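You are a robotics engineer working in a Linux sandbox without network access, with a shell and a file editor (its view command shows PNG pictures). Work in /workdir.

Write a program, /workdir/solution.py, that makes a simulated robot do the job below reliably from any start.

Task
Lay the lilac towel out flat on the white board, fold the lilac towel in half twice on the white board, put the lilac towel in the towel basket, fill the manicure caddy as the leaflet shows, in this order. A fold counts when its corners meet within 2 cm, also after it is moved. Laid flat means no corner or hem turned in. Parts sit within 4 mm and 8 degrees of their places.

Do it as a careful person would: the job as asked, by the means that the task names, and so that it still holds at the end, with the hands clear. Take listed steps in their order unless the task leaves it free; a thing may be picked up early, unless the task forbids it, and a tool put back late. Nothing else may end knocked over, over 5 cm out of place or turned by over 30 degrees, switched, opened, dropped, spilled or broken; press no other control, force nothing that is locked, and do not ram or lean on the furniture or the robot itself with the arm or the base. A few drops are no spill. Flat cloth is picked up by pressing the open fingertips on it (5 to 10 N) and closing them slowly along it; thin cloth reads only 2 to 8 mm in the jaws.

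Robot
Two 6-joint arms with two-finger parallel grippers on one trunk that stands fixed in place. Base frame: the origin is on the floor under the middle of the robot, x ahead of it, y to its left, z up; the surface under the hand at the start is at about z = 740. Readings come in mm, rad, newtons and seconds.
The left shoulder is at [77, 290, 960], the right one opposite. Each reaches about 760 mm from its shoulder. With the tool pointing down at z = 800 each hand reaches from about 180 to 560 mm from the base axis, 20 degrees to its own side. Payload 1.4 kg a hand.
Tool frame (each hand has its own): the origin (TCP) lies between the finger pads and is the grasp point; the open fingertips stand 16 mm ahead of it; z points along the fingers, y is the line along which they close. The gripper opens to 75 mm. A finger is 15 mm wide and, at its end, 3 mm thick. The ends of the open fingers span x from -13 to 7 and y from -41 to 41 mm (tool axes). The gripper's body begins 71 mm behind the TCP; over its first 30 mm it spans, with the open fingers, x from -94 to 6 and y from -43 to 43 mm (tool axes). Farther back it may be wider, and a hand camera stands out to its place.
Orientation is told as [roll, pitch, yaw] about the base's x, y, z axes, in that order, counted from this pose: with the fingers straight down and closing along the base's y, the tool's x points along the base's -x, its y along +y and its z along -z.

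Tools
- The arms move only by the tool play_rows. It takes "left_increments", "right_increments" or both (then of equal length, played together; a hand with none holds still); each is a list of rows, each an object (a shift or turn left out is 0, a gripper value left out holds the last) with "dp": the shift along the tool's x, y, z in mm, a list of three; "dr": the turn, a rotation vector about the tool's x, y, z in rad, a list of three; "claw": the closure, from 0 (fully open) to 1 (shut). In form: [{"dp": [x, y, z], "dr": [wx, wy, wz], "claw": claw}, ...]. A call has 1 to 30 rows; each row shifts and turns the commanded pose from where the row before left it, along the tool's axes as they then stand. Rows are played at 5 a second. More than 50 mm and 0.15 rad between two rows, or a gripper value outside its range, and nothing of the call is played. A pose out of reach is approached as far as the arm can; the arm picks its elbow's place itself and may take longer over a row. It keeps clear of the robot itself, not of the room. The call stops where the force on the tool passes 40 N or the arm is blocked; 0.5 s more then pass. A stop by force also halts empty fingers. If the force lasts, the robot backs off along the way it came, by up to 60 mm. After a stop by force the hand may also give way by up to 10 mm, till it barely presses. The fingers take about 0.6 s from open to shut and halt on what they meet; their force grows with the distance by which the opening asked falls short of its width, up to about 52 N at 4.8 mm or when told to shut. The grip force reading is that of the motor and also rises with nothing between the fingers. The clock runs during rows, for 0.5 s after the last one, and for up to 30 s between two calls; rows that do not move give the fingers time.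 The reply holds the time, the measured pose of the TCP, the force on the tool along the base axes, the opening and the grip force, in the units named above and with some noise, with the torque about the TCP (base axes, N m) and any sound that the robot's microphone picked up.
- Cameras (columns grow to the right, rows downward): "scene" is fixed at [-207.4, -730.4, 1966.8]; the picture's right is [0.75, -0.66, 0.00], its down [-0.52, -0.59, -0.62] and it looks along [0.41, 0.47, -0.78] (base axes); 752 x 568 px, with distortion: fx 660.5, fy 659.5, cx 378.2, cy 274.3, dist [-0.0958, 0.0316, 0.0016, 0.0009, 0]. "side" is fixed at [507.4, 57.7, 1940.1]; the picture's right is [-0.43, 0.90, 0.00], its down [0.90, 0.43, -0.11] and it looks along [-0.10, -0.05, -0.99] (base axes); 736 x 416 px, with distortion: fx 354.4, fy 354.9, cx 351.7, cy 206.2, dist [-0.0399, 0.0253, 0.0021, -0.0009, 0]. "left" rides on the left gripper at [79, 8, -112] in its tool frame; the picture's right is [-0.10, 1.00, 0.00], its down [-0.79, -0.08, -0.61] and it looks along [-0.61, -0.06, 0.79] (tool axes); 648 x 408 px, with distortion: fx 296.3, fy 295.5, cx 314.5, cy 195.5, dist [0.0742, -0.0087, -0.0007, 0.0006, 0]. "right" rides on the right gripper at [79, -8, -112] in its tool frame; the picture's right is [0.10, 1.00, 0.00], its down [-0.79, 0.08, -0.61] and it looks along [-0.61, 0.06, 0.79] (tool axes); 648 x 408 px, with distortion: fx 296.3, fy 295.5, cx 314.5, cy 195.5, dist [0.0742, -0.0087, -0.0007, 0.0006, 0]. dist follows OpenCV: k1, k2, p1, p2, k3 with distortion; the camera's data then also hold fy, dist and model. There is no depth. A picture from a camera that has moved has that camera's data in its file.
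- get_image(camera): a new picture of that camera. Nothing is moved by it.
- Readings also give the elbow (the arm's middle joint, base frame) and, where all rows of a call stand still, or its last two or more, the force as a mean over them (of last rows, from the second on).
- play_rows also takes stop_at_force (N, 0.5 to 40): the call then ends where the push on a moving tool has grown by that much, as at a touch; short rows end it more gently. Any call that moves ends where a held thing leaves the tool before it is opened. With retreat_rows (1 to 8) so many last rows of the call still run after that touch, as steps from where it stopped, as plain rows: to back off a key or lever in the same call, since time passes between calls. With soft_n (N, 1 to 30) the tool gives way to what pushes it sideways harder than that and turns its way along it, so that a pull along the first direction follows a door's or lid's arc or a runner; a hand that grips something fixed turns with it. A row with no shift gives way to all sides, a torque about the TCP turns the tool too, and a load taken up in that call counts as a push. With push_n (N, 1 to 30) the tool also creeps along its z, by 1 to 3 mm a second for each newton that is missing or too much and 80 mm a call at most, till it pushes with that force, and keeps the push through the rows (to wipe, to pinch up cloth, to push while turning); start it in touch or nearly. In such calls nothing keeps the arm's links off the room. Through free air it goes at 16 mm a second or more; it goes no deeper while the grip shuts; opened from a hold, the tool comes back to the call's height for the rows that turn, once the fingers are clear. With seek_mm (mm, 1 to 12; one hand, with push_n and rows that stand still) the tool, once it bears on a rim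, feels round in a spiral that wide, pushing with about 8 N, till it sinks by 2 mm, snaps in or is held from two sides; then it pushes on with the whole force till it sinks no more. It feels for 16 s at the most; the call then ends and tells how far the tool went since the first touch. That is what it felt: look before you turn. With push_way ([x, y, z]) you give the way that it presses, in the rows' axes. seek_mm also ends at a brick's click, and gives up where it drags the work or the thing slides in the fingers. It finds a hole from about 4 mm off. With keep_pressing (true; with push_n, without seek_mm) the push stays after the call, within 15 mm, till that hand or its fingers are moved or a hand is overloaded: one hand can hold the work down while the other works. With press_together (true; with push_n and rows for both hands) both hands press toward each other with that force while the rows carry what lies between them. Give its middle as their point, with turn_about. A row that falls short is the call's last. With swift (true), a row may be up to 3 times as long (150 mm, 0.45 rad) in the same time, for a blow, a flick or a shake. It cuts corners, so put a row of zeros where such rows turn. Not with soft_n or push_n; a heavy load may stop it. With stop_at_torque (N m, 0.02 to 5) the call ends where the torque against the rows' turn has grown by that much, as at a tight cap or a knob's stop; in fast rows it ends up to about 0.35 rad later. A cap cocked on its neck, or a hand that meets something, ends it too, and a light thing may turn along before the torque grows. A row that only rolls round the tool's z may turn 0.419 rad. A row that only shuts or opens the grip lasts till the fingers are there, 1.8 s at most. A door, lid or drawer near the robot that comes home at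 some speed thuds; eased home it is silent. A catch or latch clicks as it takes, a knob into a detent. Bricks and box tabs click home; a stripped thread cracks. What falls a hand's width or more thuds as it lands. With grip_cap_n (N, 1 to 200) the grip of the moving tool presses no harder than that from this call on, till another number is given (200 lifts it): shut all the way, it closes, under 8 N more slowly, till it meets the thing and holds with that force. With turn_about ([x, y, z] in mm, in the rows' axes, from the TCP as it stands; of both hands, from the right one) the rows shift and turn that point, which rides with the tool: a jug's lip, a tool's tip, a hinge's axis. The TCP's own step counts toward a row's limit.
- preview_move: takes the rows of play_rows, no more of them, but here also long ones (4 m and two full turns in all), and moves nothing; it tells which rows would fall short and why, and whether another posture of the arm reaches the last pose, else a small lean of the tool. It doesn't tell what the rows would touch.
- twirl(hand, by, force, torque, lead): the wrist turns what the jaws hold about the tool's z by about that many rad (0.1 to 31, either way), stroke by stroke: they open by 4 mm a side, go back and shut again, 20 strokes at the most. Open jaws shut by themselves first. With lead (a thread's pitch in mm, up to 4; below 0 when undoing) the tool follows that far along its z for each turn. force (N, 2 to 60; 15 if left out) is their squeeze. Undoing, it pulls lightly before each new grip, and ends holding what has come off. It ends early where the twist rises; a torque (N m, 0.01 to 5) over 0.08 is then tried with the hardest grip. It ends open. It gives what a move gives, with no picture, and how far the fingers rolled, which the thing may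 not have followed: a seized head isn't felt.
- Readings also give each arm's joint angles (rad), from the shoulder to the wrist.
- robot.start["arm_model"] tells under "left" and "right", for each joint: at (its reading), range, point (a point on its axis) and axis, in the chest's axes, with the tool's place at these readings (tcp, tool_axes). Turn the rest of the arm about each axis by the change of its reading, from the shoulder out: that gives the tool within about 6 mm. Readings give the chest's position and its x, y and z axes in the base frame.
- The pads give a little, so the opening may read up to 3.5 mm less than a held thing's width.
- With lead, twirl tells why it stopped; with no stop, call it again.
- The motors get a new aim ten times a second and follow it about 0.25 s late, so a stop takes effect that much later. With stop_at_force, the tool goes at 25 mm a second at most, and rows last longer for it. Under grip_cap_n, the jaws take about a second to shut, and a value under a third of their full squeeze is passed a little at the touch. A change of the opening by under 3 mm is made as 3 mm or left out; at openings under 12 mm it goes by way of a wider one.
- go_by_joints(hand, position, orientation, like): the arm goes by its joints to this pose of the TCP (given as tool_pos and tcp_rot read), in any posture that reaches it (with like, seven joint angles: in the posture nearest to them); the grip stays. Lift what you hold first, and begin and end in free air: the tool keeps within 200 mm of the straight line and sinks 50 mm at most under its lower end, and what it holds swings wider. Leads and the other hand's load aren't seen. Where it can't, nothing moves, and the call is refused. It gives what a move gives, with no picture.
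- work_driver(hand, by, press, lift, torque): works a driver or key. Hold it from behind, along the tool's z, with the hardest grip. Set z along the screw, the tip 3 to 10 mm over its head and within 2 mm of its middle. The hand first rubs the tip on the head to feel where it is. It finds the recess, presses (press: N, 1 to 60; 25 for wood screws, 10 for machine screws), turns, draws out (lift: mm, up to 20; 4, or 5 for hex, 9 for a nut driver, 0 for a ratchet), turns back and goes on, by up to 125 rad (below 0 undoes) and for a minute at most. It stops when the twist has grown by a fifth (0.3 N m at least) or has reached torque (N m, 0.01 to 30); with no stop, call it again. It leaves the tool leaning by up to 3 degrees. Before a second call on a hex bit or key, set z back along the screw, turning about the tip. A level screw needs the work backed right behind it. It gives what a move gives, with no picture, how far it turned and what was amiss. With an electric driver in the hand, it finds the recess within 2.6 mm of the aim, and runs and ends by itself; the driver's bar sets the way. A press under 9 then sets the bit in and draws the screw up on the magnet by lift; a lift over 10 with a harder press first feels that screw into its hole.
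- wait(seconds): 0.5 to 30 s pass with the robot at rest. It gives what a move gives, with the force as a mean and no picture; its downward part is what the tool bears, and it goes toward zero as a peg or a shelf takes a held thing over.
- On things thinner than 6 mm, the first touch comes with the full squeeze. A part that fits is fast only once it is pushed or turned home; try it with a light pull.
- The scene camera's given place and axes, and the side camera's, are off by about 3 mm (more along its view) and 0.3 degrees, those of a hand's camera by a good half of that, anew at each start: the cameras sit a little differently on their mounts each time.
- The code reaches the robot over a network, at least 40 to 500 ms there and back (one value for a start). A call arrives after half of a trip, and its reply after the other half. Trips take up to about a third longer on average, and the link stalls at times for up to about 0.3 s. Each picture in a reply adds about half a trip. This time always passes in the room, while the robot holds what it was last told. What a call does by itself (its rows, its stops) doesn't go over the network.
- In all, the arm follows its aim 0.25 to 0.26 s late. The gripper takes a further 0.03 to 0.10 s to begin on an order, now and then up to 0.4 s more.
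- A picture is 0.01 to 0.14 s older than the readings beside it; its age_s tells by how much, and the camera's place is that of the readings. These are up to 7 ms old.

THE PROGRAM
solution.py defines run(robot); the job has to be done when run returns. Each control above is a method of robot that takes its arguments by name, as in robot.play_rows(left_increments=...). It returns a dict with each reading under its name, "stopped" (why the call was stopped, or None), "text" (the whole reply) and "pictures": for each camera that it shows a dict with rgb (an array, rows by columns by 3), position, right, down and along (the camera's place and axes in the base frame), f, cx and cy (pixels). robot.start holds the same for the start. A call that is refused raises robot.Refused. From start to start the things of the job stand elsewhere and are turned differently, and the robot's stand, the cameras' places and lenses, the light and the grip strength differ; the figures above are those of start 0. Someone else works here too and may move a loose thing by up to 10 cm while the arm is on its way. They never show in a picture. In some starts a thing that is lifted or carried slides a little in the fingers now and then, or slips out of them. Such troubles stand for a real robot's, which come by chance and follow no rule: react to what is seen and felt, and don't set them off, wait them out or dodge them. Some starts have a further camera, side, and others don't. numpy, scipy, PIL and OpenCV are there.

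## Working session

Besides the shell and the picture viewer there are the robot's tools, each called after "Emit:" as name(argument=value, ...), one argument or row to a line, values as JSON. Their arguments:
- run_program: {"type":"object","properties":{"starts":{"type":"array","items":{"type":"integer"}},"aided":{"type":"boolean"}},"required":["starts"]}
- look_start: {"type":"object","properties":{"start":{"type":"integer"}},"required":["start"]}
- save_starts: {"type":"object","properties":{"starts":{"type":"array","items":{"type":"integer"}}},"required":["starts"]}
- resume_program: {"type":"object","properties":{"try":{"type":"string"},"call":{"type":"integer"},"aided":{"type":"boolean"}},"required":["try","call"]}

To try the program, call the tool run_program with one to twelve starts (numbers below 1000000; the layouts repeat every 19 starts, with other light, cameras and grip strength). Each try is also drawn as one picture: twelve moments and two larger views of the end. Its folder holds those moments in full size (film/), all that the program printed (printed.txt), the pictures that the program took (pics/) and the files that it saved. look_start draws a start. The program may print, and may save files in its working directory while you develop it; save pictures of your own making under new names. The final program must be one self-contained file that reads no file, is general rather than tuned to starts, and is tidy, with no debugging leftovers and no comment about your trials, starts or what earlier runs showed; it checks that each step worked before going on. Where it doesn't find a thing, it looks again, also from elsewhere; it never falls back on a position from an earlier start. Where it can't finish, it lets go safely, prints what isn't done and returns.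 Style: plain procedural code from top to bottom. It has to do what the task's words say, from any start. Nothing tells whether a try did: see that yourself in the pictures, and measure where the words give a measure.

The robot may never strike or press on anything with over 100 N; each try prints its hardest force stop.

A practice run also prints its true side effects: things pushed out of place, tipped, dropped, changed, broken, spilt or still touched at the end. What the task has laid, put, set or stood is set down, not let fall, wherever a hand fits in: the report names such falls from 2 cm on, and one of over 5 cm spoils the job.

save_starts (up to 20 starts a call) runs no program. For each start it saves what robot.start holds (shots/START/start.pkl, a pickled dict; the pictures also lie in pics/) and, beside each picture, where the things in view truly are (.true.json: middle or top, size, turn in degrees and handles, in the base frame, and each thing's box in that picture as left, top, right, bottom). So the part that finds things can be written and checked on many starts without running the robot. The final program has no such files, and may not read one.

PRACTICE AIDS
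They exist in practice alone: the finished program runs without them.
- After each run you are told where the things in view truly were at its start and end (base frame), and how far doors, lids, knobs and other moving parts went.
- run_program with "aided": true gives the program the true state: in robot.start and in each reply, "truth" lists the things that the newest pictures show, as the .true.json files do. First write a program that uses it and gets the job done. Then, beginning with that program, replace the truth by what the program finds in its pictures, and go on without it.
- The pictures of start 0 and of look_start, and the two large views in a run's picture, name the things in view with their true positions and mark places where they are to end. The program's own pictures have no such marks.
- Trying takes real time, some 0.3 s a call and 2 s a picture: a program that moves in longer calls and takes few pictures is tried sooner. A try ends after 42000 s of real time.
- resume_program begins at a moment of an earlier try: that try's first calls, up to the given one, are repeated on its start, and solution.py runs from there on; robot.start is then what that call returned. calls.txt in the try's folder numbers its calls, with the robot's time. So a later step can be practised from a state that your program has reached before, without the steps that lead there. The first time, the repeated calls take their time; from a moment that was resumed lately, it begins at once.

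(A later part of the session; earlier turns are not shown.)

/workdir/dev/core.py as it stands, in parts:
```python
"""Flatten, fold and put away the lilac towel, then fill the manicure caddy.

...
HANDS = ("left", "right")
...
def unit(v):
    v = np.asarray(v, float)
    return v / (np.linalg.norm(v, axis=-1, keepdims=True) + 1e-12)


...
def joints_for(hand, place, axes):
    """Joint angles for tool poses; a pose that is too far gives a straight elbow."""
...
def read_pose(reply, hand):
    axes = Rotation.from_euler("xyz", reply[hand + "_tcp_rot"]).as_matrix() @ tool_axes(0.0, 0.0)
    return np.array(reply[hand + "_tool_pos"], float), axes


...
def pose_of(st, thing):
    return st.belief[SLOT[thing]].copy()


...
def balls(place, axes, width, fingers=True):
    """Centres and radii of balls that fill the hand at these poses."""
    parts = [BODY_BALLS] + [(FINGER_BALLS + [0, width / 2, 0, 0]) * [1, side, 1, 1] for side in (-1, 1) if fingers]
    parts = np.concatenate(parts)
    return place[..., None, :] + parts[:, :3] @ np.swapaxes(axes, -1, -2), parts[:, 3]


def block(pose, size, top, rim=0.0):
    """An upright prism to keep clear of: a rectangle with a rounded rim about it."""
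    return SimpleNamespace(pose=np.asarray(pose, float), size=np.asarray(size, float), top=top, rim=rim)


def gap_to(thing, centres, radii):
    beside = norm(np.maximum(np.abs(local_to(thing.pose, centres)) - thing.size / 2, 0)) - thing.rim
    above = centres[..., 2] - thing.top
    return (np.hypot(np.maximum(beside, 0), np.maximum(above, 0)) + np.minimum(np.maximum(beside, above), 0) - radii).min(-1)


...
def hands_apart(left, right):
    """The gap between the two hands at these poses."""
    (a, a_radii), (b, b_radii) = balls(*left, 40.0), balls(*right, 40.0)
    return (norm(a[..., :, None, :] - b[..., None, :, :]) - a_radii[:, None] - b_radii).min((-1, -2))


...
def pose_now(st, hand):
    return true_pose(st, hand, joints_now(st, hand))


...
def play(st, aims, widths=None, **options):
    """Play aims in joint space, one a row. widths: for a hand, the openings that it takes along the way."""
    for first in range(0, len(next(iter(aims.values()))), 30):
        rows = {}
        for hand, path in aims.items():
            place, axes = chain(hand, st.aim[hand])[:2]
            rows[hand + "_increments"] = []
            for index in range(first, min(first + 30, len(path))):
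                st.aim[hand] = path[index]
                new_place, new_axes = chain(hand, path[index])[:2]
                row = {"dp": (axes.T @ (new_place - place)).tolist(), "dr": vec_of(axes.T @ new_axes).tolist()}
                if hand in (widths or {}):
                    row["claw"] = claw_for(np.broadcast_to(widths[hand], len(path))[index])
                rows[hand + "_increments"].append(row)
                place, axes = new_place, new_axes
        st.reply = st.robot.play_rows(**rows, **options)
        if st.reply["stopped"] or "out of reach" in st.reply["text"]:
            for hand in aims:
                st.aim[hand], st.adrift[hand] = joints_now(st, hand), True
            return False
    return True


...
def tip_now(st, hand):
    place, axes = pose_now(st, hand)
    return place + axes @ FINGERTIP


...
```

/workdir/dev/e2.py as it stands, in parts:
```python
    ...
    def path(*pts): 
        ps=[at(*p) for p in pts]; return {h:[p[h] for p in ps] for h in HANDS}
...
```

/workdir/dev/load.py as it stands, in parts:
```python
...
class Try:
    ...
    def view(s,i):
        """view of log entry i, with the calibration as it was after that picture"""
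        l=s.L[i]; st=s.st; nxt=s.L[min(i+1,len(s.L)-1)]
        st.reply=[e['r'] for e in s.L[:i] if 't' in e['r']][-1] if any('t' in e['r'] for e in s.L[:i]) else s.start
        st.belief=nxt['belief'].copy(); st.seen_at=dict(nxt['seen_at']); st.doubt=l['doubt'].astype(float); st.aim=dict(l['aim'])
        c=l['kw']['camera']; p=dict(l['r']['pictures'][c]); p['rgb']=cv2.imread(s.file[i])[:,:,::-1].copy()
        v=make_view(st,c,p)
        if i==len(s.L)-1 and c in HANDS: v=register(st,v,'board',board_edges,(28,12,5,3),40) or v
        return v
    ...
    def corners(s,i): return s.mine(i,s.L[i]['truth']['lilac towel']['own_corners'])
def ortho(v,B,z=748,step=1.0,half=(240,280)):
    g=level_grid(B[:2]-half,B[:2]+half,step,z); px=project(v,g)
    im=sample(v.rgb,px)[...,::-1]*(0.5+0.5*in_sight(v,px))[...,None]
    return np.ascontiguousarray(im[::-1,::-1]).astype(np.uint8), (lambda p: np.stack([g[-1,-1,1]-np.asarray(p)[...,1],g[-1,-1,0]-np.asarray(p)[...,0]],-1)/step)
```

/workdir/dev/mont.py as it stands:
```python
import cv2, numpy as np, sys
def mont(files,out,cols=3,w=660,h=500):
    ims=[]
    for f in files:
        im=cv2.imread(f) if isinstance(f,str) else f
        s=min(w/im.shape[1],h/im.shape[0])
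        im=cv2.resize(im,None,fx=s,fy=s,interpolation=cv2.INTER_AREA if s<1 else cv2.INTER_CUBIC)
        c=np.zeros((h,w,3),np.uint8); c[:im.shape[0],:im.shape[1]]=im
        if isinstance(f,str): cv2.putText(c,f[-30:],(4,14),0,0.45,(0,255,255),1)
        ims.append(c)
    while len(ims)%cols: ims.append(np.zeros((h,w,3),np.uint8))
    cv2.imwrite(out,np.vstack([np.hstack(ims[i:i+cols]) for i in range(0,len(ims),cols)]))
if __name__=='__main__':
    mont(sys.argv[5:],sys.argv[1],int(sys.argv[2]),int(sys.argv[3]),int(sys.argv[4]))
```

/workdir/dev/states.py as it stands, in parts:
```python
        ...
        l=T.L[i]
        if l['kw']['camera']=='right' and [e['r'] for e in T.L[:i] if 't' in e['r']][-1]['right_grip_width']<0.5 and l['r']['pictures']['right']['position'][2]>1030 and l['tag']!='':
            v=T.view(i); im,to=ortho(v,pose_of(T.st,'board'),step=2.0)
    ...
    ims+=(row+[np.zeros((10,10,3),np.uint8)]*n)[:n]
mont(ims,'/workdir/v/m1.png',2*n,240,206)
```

```bash
cd /workdir; cat > dev/t12.py <<'E'
from load import *
import re,ast
for k in (12,13,14):
    T=Try(f'/workdir/runs/006_start{k}'); L=T.L
    for line in open(T.d+'/res.txt'):
        if not line.startswith('TEST'): continue
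        h=line.split()[1]; info=eval(line[line.index('{'):],{'np':np}); n=info['n']; i=info['pic']
        # find calls
        j=i-1
        while not (L[j]['call']=='play_rows' and h+'_increments' in L[j]['kw'] and L[j]['kw'][h+'_increments'][-1].get('claw')==1.0 and len(L[j]['kw'][h+'_increments'])==8): j-=1
        seq=[m for m in range(j-4,min(j+12,len(L))) if L[m]['call']=='play_rows']
        seq=[m for m in seq if m<j][-1:]+[m for m in seq if m>=j][:5]
        T.st.belief=L[j]['belief']; T.st.seen_at=L[j]['seen_at']
        C=T.corners(seq[0]-3); e1,e2=unit((C[(n+1)%4]-C[n])[:2]),unit((C[n-1]-C[n])[:2])
        if n%2: e1,e2=e2,e1   # e1 along long hem
        s='%d%s phi%3d D%d w%d m%2d F%2d g%.1f'%(k,h[0],info['phi'],info['D'],info['w'],info['m'],info['F'],info['grip'])
        f=lambda p:'(%3.0f,%3.0f,%2.0f)'%((p-C[n])[:2]@e1,(p-C[n])[:2]@e2,p[2]-745)
        for a,m in enumerate(seq):
            if a in(0,2): continue
            T.st.reply=L[m]['r']; 
            if a in (1,3): s+=' T'+f(tip_now(T.st,h))
            s+=' '+f(T.corners(m)[n])
        T.st.reply=L[j]['r']; y=pose_now(T.st,h)[1][:2,1]; s+=' y(%.1f,%.1f)'%(y@e1,y@e2)
        print(s)
E
python3 dev/t12.py
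```

```text
12l phi 90 D14 w74 m-6 F 4 g4.0 T( 11, 11, 2) (  8, 11, 9) T( 14, 13, 7) ( 12, 13,14) ( 15, -3, 5) ( 10,-18, 4) y(-0.7,0.7)
12r phi 45 D14 w48 m 9 F 7 g4.0 T( 19,  5, 1) ( 19,  5,20) T( 12,  8, 6) ( 13,  7,24) ( -2,  8,24) ( -9,  2,15) y(1.0,-0.0)
12l phi 90 D14 w74 m 9 F 7 g2.6 T( 12, 13, 1) (  6,  4, 8) T(  9,  7, 5) (  4, -0,13) ( 11, -3,12) ( 12, -9, 9) y(-0.7,0.7)
12r phi 22 D14 w74 m 9 F10 g7.3 T( 23, 47,-1) ( 20, 46, 4) T( 16, 62, 2) ( 13, 61, 6) ( 13, 60, 6) ( -3, -4, 3) y(0.4,0.9)
12l phi135 D14 w60 m 9 F 7 g5.6 T( 29, 14, 5) ( 26,  5, 4) T( 18, 12,20) ( 17,  2,18) ( -8, -1, 6) ( -8, -1, 6) y(-1.0,-0.0)
12r phi158 D14 w48 m 9 F 4 g2.3 T( 14, 15, 2) ( 17, 15,15) T( 16,  3,13) ( 20,  3,26) ( 18,-31, 6) ( 18,-31, 6) y(0.4,0.9)
12l phi112 D30 w74 m-6 F 7 g6.3 T( 19, 38, 3) ( -1, 24,13) T( 23, 20, 4) (  5,  7,12) ( 10, -5,13) (  2,-20,10) y(-0.4,0.9)
12r phi158 D30 w74 m 9 F 4 g4.6 T( 38, 28, 0) ( 43, 17, 2) T( 30,  9, 6) ( 37,  0, 7) ( 24, -2, 3) ( 24, -1, 3) y(0.9,0.4)
12l phi135 D30 w48 m 9 F 4 g5.0 T( 25, 24, 5) ( 14,  9,10) T( 26, 14,11) ( 15, -2,14) ( 10,-10,10) (  6,-22, 6) y(-1.0,0.0)
12r phi135 D30 w60 m-6 F 4 g5.3 T( 26, 40, 2) (  6, 36, 7) T( 19, 13, 6) (  1, 10, 9) ( -4, -8, 7) (  3,-40, 8) y(0.1,1.0)
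12l phi 68 D30 w74 m 9 F 4 g4.3 T( 41, 20, 3) ( 31, -4,16) T( 33,  8, 8) ( 24,-15,20) ( -6,-13,21) ( -8,-11,19) y(-0.9,0.4)
12r phi158 D22 w48 m 9 F 7 g5.3 T( 27, 19,-0) ( 30, 11, 2) T( 30,  6, 7) ( 35, -0,10) ( 28,-28, 3) ( 28,-28, 3) y(0.9,0.4)
13l phi135 D30 w74 m-6 F 4 g0.0 T( 46, 20,28) ( -1, -1, 3) T(  9,  7,27) ( -5, -3, 3) ( -5, -3, 3) ( -5, -3, 3) y(-1.0,0.0)
13r phi135 D30 w48 m 9 F 4 g3.4 T( 20, 13, 6) ( -2, 10, 2) T(  8,  9,17) (-12,  5,13) (-10,-20, 3) (-10,-20, 3) y(-0.0,-1.0)
13l phi135 D30 w60 m 9 F10 g3.8 T( 23, 33, 1) (  4, 29, 7) T( 23,  6, 7) (  6,  2,10) ( -1,-12, 3) (  3,-33, 3) y(0.0,1.0)
13r phi  0 D30 w74 m 9 F10 g5.3 T( 32, 32, 1) ( 33, 30,12) T( 25,  2, 9) ( 26,  2,19) (  7,-12,14) (  2,-33,13) y(0.7,0.7)
13l phi135 D14 w60 m-6 F10 g7.4 T( 45, 12, 4) ( 33, 11, 2) T( 32, 10,19) ( 27,  9, 6) (  7,-21, 4) (  7,-21, 4) y(-1.0,0.0)
13r phi  0 D22 w60 m 9 F10 g3.5 T( 30, 26, 3) ( 33, 26, 3) T( 34, 13, 8) ( 39, 12, 8) (  8, -9, 3) (  7,-10, 3) y(0.7,0.7)
13l phi112 D22 w74 m 9 F10 g6.6 T(  8, 43, 0) ( -0, 36,12) T( 14,  7, 5) (  9, -0,15) (  8, -7, 6) ( 12,-34, 1) y(-0.4,0.9)
13r phi 22 D30 w74 m 9 F 7 g6.2 T( 26, 40, 2) ( 16, 43, 4) T( 14,  8, 4) (  3, 13, 6) (  1,  6, 3) (  1,  6, 3) y(0.4,0.9)
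13l phi 45 D14 w48 m-6 F 7 g5.8 T(  9, 29,-2) (  0, 17, 2) T(  9, 10, 4) (  4, -5, 3) (  4,-25, 4) (  8,-35, 5) y(-0.0,1.0)
13r phi158 D22 w60 m 9 F10 g5.4 T( 24, 31,-0) ( 17, 37, 4) T( 11,  9, 5) (  4, 12, 8) ( -3, -5, 5) ( -5,-19, 3) y(0.4,0.9)
13l phi 45 D30 w60 m 9 F10 g7.0 T( 37, 27,-2) ( 37,  7,13) T( 29,  8, 7) ( 30,-11,21) ( -2,-22, 8) ( -2,-26, 3) y(-1.0,-0.1)
13r phi 90 D30 w74 m 9 F 4 g5.1 T( 25, 20, 2) (  9,-22, 3) T( 29, -2,13) (  5,  4, 3) (  5, 11, 3) (  3, 12, 3) y(0.7,-0.7)
14l phi 22 D30 w60 m 9 F 4 g3.8 T( 22, 25, 3) ( 19, 31, 7) T( 12, 10, 6) ( 10, 14, 9) (  8, -4, 7) (  4,-30,-1) y(-0.4,-0.9)
14r phi112 D22 w74 m 9 F 7 g4.4 T(  9, 26, 1) (-11, 14,14) T( 10,  8, 5) ( -9, -6,18) ( -7,-14,16) (  1,-37, 4) y(0.4,-0.9)
14l phi 45 D22 w48 m-6 F 4 g3.6 T( 48, 20, 3) ( 36,  2, 2) T( 47,  6,14) ( 40,-12, 3) ( 19,-18, 3) ( 19,-18, 3) y(-1.0,-0.1)
14r phi112 D30 w60 m-6 F 7 g3.8 T( 47, 16, 2) ( 20, -2, 3) T( 40,  4, 8) ( 16,-10, 3) (-21,-17, 7) (-18,-17, 5) y(0.9,-0.4)
14l phi135 D30 w74 m 9 F 4 g6.2 T( 32, 21, 3) ( 28, 11, 7) T( 21, 12, 8) ( 19,  2,12) ( -5, -9, 7) (-23,-12, 2) y(-1.0,-0.0)
14r phi112 D30 w74 m-6 F 7 g4.7 T( 13, 31,-2) ( 19, 29, 2) T( 16,  9, 5) ( 23,  7, 9) ( 28,-11,-1) ( 32,-36,-7) y(0.4,-0.9)
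14l phi135 D22 w48 m 9 F10 g3.6 T( 16, 31,-2) ( 11, 28, 3) T( 27, 20,-2) ( 22, 24, 5) ( 24, 10, 6) ( 26,-52, 3) y(-0.0,1.0)
14r phi112 D30 w74 m-6 F 4 g4.0 T( 40, 16, 3) ( 15, -2, 3) T( 25,  8, 5) (  2, -5, 3) (-17, -5, 6) (-13, -9, 5) y(0.9,-0.4)
14l phi 90 D22 w48 m-6 F10 g3.1 T( 16, 12, 4) ( -5, -1, 3) T( 11,  5,13) ( -7, -4, 3) ( -5, -9, 3) ( -5, -9, 3) y(-0.7,0.7)
14r phi 90 D14 w60 m 9 F10 g0.0 T(  8,  8,24) ( 17, -9,-5) T(  9,  8,25) ( 17, -9,-5) ( 17, -9,-5) ( 17, -9,-5) y(0.7,-0.7)
14l phi 45 D22 w60 m-6 F 7 g3.8 T( 39, 18, 0) ( 20,  2, 3) T( 31,  1,10) ( 19,-17, 3) ( 20,-24, 3) (  6,-22, 3) y(-1.0,0.0)
14r phi 22 D14 w74 m 9 F10 g4.8 T( 23, 47,-1) ( 28, 46, 6) T( 22, 10, 6) ( 27, 11,10) ( 15, -9, 3) ( 15,-41, 8) y(0.4,0.9)
```

```bash
cd /workdir; cat > dev/t13.py <<'E'
from load import *
ims=[]
for k,js in ((0,(0,2)),(8,(0,1)),(16,(0,1))):
    T=Try(f'/workdir/runs/006_start{k}'); sh=[i for i in T.shots if T.L[i]['kw']['camera']=='right' and [e['r'] for e in T.L[:i] if 't' in e['r']][-1]['right_grip_width']<0.5 and T.L[i]['r']['pictures']['right']['position'][2]>1030 and T.L[i]['tag']!='']
    for j in js:
        i=sh[min(j,len(sh)-1)]; v=T.view(i); im,to=ortho(v,pose_of(T.st,'board'),step=0.8,half=(200,240))
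        for m,p in enumerate(T.corners(i)): u=tuple(np.int32(to(p))); cv2.circle(im,u,2,(0,200,0),1); cv2.putText(im,str(m),u,0,0.4,(0,120,0),1)
        ims.append(im)
mont(ims,'v/m1.png',3,600,500)
E
python3 dev/t13.py
```

```text
(no output)
```

View /workdir/v/m1.png

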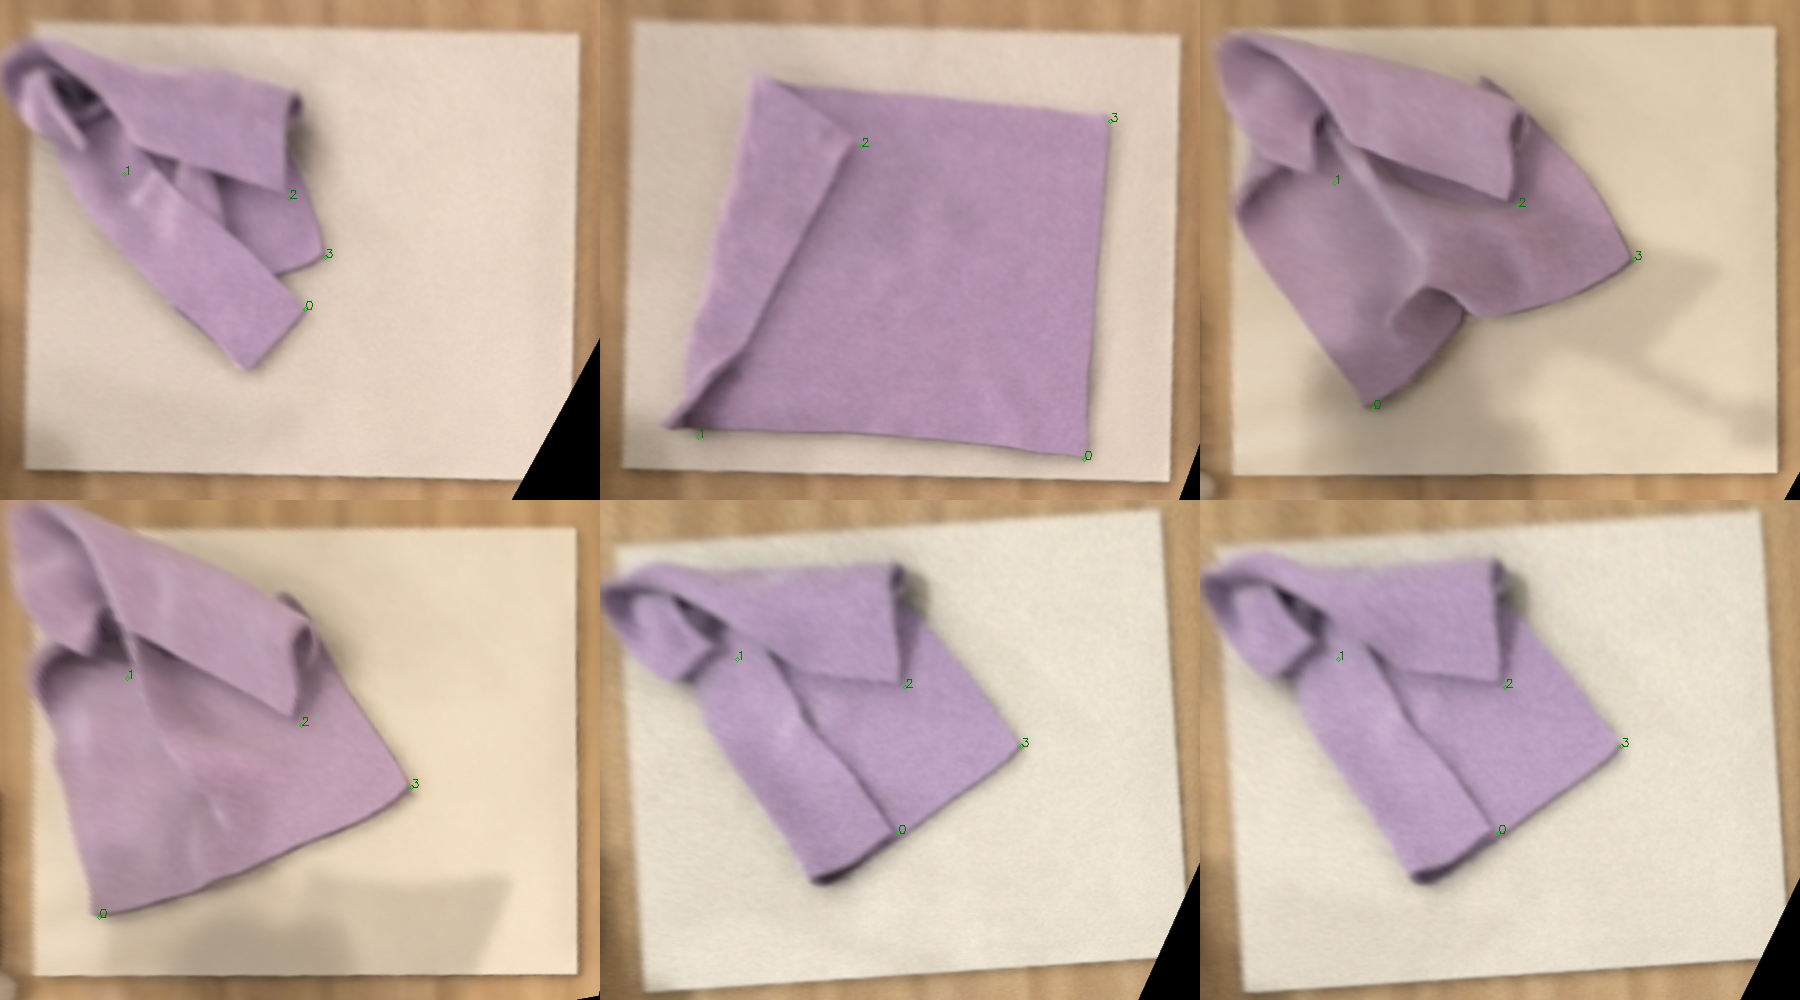

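```bash
cd /workdir; cat > dev/t14.py <<'E'
from load import *
import re
stand=block([0,0,0],(250,900),925); col=block([0,0,0],(0,0),2000,70)
rows=[]
for d in sorted(glob.glob('runs/006_start*')):
    L=pickle.load(open(d+'/log.pkl','rb'))
    for l in L:
        if l['call']!='play_rows': continue
        r=l['r']; txt=r['text']
        P={h:read_pose(r,h) for h in HANDS}
        for h in HANDS:
            if h+'_increments' not in l['kw']: continue
            line=[x for x in txt.split('\n') if x.startswith(h+' hand out of reach')]
            body=bool(line and 'body' in line[0]) ; other=bool(line and 'other arm' in line[0])
            p,R=P[h]; c,rad=balls(p,R,r[h+'_grip_width']); q=joints_for(h,p,R)
            g=[gap_to(stand,c[i:i+1],rad[i:i+1]) for i in range(len(c))]
            rows.append((d[-7:],l['n'],h,body,other,min(g),int(np.argmin(g)),gap_to(col,c,rad),hands_apart(P['left'],P['right']),p,c[np.argmin(g)],np.degrees(q)))
print('body flagged')
for r in rows:
    if r[3]: print(r[0],r[1],r[2],'gap %.0f ball %d col %.0f'%r[5:8],r[9].round(),r[10].round(),r[11].round())
print('unflagged closest')
for r in sorted([r for r in rows if not r[3]],key=lambda r:r[5])[:14]: print(r[0],r[1],r[2],'gap %.0f ball %d col %.0f'%r[5:8],r[9].round(),r[10].round(),r[11].round())
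print('other flagged',[round(r[8]) for r in rows if r[4]])
print('other unflagged',sorted([round(r[8]) for r in rows if not r[4]])[:60])
for k in range(19):
    T={}
    for c in ('side','scene','left','right'):
        f=f'shots/{k}/pics/000_{c}.true.json'
        if os.path.exists(f):
            for t in json.load(open(f))['things']:
                if 'centre' in t: T[t['name']]=t
    print(k,T['white board']['centre'][:2],round(T['white board']['yaw']+90),[ (n,T[n]['centre'][:2],round(T[n]['yaw'])) for n in T if 'basket' in n or 'caddy' in n],end='\n')
E
python3 dev/t14.py | sed "s/towel basket/bk/; s/manicure caddy/cd/"
```

```text
body flagged
start12 144 left gap 39 ball 0 col 100 [304.  73. 765.] [194.  50. 844.] [-45.  27. 124.  18. -16. -55.]
start12 151 left gap 38 ball 0 col 101 [305.  76. 779.] [193.  58. 856.] [-44.  22. 128.  15. -15. -54.]
start12 153 left gap 34 ball 0 col 99 [299.  83. 777.] [189.  63. 855.] [-44.  22. 128.  16. -15. -54.]
start13 109 left gap 16 ball 0 col 112 [280. 124. 790.] [171. 125. 873.] [-40.  14. 136.  16. -11. -38.]
start13 110 left gap 16 ball 0 col 111 [280. 124. 790.] [171. 125. 873.] [-40.  14. 136.  16. -11. -38.]
start13 111 left gap 15 ball 0 col 111 [280. 124. 790.] [170. 125. 873.] [-40.  14. 137.  16. -11. -38.]
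start13 112 left gap 16 ball 0 col 111 [280. 124. 790.] [171. 125. 873.] [-40.  14. 136.  16. -11. -38.]
start13 113 left gap 16 ball 0 col 111 [280. 124. 789.] [171. 125. 872.] [-40.  14. 136.  16. -11. -38.]
start13 120 left gap -1 ball 0 col 123 [262. 160. 787.] [154. 161. 871.] [-36.   8. 144.  13. -10. -34.]
start13 145 left gap 40 ball 0 col 148 [304. 142. 763.] [195. 153. 846.] [-34.  20. 136.   8.  -8. -27.]
start13 152 left gap 42 ball 0 col 160 [306. 146. 780.] [197. 170. 858.] [-29.  14. 141.   4.  -0. -23.]
start13 154 left gap 37 ball 0 col 166 [300. 167. 774.] [192. 184. 857.] [-28.  14. 142.   6.  -3. -21.]
start13 154 right gap 49 ball 0 col 128 [ 278. -179.  761.] [ 204. -101.  847.] [ 29.  15. 144.  15.  15.  78.]
start14 121 right gap 6 ball 0 col 183 [ 260. -182.  792.] [ 161. -233.  871.] [ 30.   2. 151.   7.   0.   4.]
start14 122 right gap 6 ball 0 col 183 [ 260. -182.  792.] [ 161. -233.  871.] [ 30.   2. 151.   7.   0.   4.]
start14 123 right gap 6 ball 0 col 183 [ 260. -182.  792.] [ 161. -233.  871.] [ 30.   2. 151.   7.   0.   4.]
start14 124 right gap 6 ball 0 col 183 [ 260. -182.  792.] [ 161. -233.  871.] [ 30.   2. 151.   7.   0.   4.]
start14 125 right gap 6 ball 0 col 183 [ 260. -182.  792.] [ 161. -233.  871.] [ 30.   2. 151.   8.   0.   4.]
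start14 132 right gap 6 ball 0 col 183 [ 259. -181.  791.] [ 161. -233.  872.] [ 30.   3. 150.   9.  -0.   3.]
_start9 29 right gap 45 ball 0 col 104 [312.  12. 772.] [200.  38. 848.] [55. 42. 96. 38. 22. 61.]
_start9 32 right gap 45 ball 0 col 104 [312.  14. 772.] [200.  39. 848.] [55. 42. 96. 38. 22. 61.]
_start9 33 right gap 45 ball 0 col 104 [312.  14. 772.] [200.  39. 848.] [55. 42. 96. 38. 22. 61.]
unflagged closest
start13 121 left gap -1 ball 0 col 122 [262. 160. 787.] [154. 161. 871.] [-36.   8. 145.  13. -10. -34.]
start13 86 left gap 3 ball 0 col 150 [242. 159. 766.] [158. 193. 869.] [-35.  17. 141.  16.  -0. -15.]
start13 85 left gap 3 ball 0 col 150 [243. 159. 766.] [158. 193. 869.] [-35.  17. 141.  16.  -0. -15.]
start13 83 left gap 4 ball 0 col 150 [243. 159. 774.] [159. 193. 877.] [-35.  15. 140.  19.  -0. -15.]
start14 128 right gap 5 ball 0 col 183 [ 259. -182.  790.] [ 160. -233.  870.] [ 30.   2. 151.   7.   0.   4.]
start13 87 left gap 5 ball 0 col 149 [245. 155. 766.] [160. 191. 867.] [-35.  17. 141.  15.   0. -15.]
start14 133 right gap 6 ball 0 col 183 [ 259. -181.  791.] [ 161. -232.  872.] [ 30.   3. 150.   9.  -0.   3.]
start13 122 left gap 7 ball 0 col 124 [247. 174. 874.] [139. 176. 959.] [-35. -10. 138.  39. -10. -33.]
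start13 80 left gap 7 ball 0 col 150 [243. 160. 835.] [159. 193. 938.] [-35.   5. 134.  35.  -0. -15.]
start14 118 right gap 7 ball 0 col 183 [ 263. -181.  841.] [ 162. -232.  919.] [ 30.  -8. 145.  22.   1.   4.]
start14 134 right gap 9 ball 0 col 180 [ 240. -191.  878.] [ 143. -242.  960.] [ 31. -17. 142.  37.   0.   4.]
start13 116 left gap 15 ball 0 col 111 [279. 125. 787.] [170. 126. 870.] [-40.  14. 137.  15. -11. -38.]
start13 106 left gap 16 ball 0 col 112 [280. 125. 840.] [171. 125. 924.] [-39.   6. 131.  29. -11. -38.]
_start6 65 left gap 19 ball 0 col 74 [254.  64. 862.] [173. -17. 937.] [ -55.   12.  118.   52.  -22. -103.]
other flagged [12, 12, 9, 7, 7, 7, 9, 9, 6, 3, 0, -7, -14, -17, -19, 9, 9, 7, 5, 5, 5, 14, 14, 12, 8, 5, 5, 4, 4, 2, 2, 2, 0, 1]
other unflagged [-29, -29, -28, -28, -25, -25, -25, -25, -24, -24, -23, -23, -23, -23, -23, -23, -23, -23, -22, -22, -22, -22, -22, -22, -22, -22, -22, -22, -22, -22, -21, -21, -21, -21, -21, -21, -21, -21, -21, -21, -21, -21, -21, -21, -21, -21, -21, -21, -21, -21, -20, -20, -20, -20, -20, -20, -20, -20, -20, -20]
0 [480.0, -68.0] -1 [('cd', [568.0, 299.0], -86), ('bk', [441.0, -447.0], -94)]
1 [405.0, -27.0] 0 [('cd', [530.0, 380.0], -172), ('bk', [371.0, -391.0], -92)]
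2 [408.0, 53.0] 1 [('cd', [548.0, 429.0], -100), ('bk', [387.0, -353.0], -86)]
3 [531.0, -79.0] 0 [('cd', [627.0, 321.0], -83), ('bk', [483.0, -445.0], -94)]
4 [387.0, 80.0] 1 [('cd', [436.0, 485.0], 89), ('bk', [334.0, -305.0], -86)]
5 [496.0, -16.0] 1 [('cd', [569.0, 372.0], -78), ('bk', [433.0, -405.0], -92)]
6 [368.0, -22.0] 1 [('cd', [499.0, 412.0], -91), ('bk', [343.0, -398.0], -89)]
7 [465.0, 34.0] 0 [('cd', [569.0, 476.0], -65), ('bk', [429.0, -352.0], -96)]
8 [480.0, 90.0] 0 [('cd', [592.0, 502.0], -106), ('bk', [437.0, -302.0], -92)]
9 [369.0, 31.0] 2 [('cd', [484.0, 443.0], -84), ('bk', [331.0, -347.0], -86)]
10 [376.0, -59.0] -5 [('cd', [506.0, 326.0], -100), ('bk', [350.0, -435.0], -90)]
11 [491.0, 35.0] 0 [('cd', [551.0, 392.0], -89), ('bk', [435.0, -350.0], -93)]
12 [471.0, -54.0] 2 [('cd', [579.0, 328.0], 10), ('bk', [442.0, -452.0], -92)]
13 [388.0, -10.0] 2 [('cd', [498.0, 423.0], 83), ('bk', [323.0, -389.0], -91)]
14 [475.0, -59.0] -3 [('cd', [555.0, 358.0], 83), ('bk', [450.0, -435.0], -90)]
15 [527.0, 2.0] 0 [('cd', [628.0, 373.0], -80), ('bk', [499.0, -405.0], -89)]
16 [520.0, -63.0] 4 [('cd', [615.0, 298.0], -85), ('bk', [482.0, -449.0], -92)]
17 [381.0, 77.0] 2 [('cd', [490.0, 520.0], 77), ('bk', [345.0, -292.0], -91)]
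18 [480.0, 24.0] -1 [('cd', [584.0, 400.0], -87), ('bk', [443.0, -355.0], -91)]
```

```bash
cd /workdir; grep -h "^state\|^\[\[" runs/006_start14/res.txt | head; grep -h "^state\|^\[\[" runs/006_start13/res.txt | tail -4;  grep -h "^state\|^\[\[" runs/006_start12/res.txt | tail -4; sed -n 48,60p runs/006_start14/calls.txt | cut -c1-100; python3 - <<'E'
import json
for t in json.load(open('/workdir/shots/0/pics/000_side.true.json'))['things']:
    print({k:v for k,v in t.items() if k!='box'})
E
```

```text
state #25 t=57 real=289 open=0.33
[[471.0, -115.0, 748.0], [602.0, 132.0, 774.0], [437.0, -45.0, 769.0], [354.0, -75.0, 750.0]]
[[508.0, -237.0, 1084.0], [525.0, 106.0, 1095.0], [584.0, 97.0, 832.0], [508.0, -233.0, 815.0]]
state #53 t=115 real=644 open=1.0
[[303.0, -226.0, 756.0], [322.0, 132.0, 748.0], [593.0, 121.0, 748.0], [568.0, -244.0, 757.0]]
[[270.0, -183.0, 773.0], [235.0, 168.0, 748.0], [483.0, 55.0, 748.0], [309.0, -227.0, 759.0]]
[[465.0, -180.0, 1090.0], [462.0, 159.0, 1073.0], [557.0, 174.0, 882.0], [483.0, -166.0, 840.0]]
state #105 t=226 real=1488 open=0.97
[[269.0, -180.0, 764.0], [264.0, 166.0, 748.0], [534.0, 191.0, 748.0], [538.0, -177.0, 752.0]]
[[296.0, -215.0, 750.0], [326.0, 124.0, 756.0], [475.0, -86.0, 753.0], [346.0, -256.0, 766.0]]
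[[517.0, -223.0, 1084.0], [507.0, 128.0, 1099.0], [550.0, 127.0, 828.0], [562.0, -236.0, 851.0]]
state #105 t=236 real=1670 open=0.98
[[332.0, -229.0, 762.0], [307.0, 123.0, 752.0], [578.0, 147.0, 748.0], [599.0, -222.0, 749.0]]
48 105.3 s play_rows
49 105.4 s get_image
50 108.6 s play_rows
51 111.6 s play_rows
52 111.7 s get_image
53 114.7 s play_rows
54 117.9 s play_rows
55 118.1 s get_image
56 118.3 s get_image
57 120.5 s play_rows
58 121.7 s play_rows
59 123.5 s play_rows
60 124.8 s play_rows
{'name': 'lilac towel', 'centre': [522.0, -68.0, 763.0], 'corners': [[434.0, -114.0, 748.0], [614.0, -173.0, 760.0], [615.0, -25.0, 778.0], [435.0, 19.0, 751.0]], 'top_z': 805.0, 'own_corners': [[450.0, 14.0, 748.0], [434.0, -114.0, 748.0], [596.0, -112.0, 748.0], [537.0, 18.0, 748.0]], 'lies_open': 0.31}
{'name': 'white board', 'top': [480.0, -68.0, 744.0], 'size': [440.0, 360.0], 'yaw': -91.0}
{'name': 'towel basket', 'top': [441.0, -447.0, 745.0], 'size': [208.0, 248.0], 'yaw': -94.0}
{'name': 'manicure caddy', 'centre': [568.0, 299.0, 753.0], 'size': [184.0, 112.0, 26.0], 'yaw': -86.0, 'tilt': 0, 'foot_top_z': [740.0, 766.0]}
{'name': 'base coat bottle', 'centre': [343.0, 276.0, 780.0], 'size': [27.0, 27.0, 72.0], 'yaw': -90.0, 'tilt': 0, 'foot_top_z': [744.0, 816.0]}
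{'name': 'red lacquer bottle', 'centre': [323.0, 384.0, 780.0], 'size': [27.0, 27.0, 72.0], 'yaw': 168.0, 'tilt': 0, 'foot_top_z': [744.0, 816.0]}
{'name': 'plum lacquer bottle', 'centre': [291.0, 256.0, 776.0], 'size': [27.0, 27.0, 72.0], 'yaw': -20.0, 'tilt': 0, 'foot_top_z': [740.0, 812.0]}
{'name': 'top coat bottle', 'centre': [390.0, 433.0, 776.0], 'size': [27.0, 27.0, 72.0], 'yaw': 117.0, 'tilt': 0, 'foot_top_z': [740.0, 812.0]}
{'name': 'remover bottle', 'centre': [414.0, 230.0, 789.0], 'size': [40.0, 40.0, 90.0], 'yaw': -90.0, 'tilt': 0, 'foot_top_z': [744.0, 834.0]}
{'name': 'cuticle oil bottle', 'centre': [397.0, 367.0, 785.0], 'size': [32.0, 32.0, 82.0], 'yaw': 113.0, 'tilt': 0, 'foot_top_z': [744.0, 826.0]}
{'name': 'hand cream pot', 'centre': [414.0, 305.0, 771.0], 'size': [46.0, 46.0, 54.0], 'yaw': -90.0, 'tilt': 0, 'foot_top_z': [744.0, 798.0]}
{'name': 'white board', 'centre': [480.0, -68.0, 742.0], 'size': [440.0, 360.0, 5.0], 'yaw': -91.0, 'tilt': 0, 'foot_top_z': [740.0, 745.0]}
{'name': 'bottle tray', 'centre': [380.0, 305.0, 744.0], 'size': [225.0, 150.0, 8.0], 'yaw': -90.0, 'tilt': 0, 'foot_top_z': [740.0, 748.0]}
{'name': 'towel basket', 'centre': [441.0, -447.0, 762.0], 'size': [240.0, 280.0, 44.0], 'yaw': -94.0, 'tilt': 0, 'foot_top_z': [740.0, 784.0]}
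```

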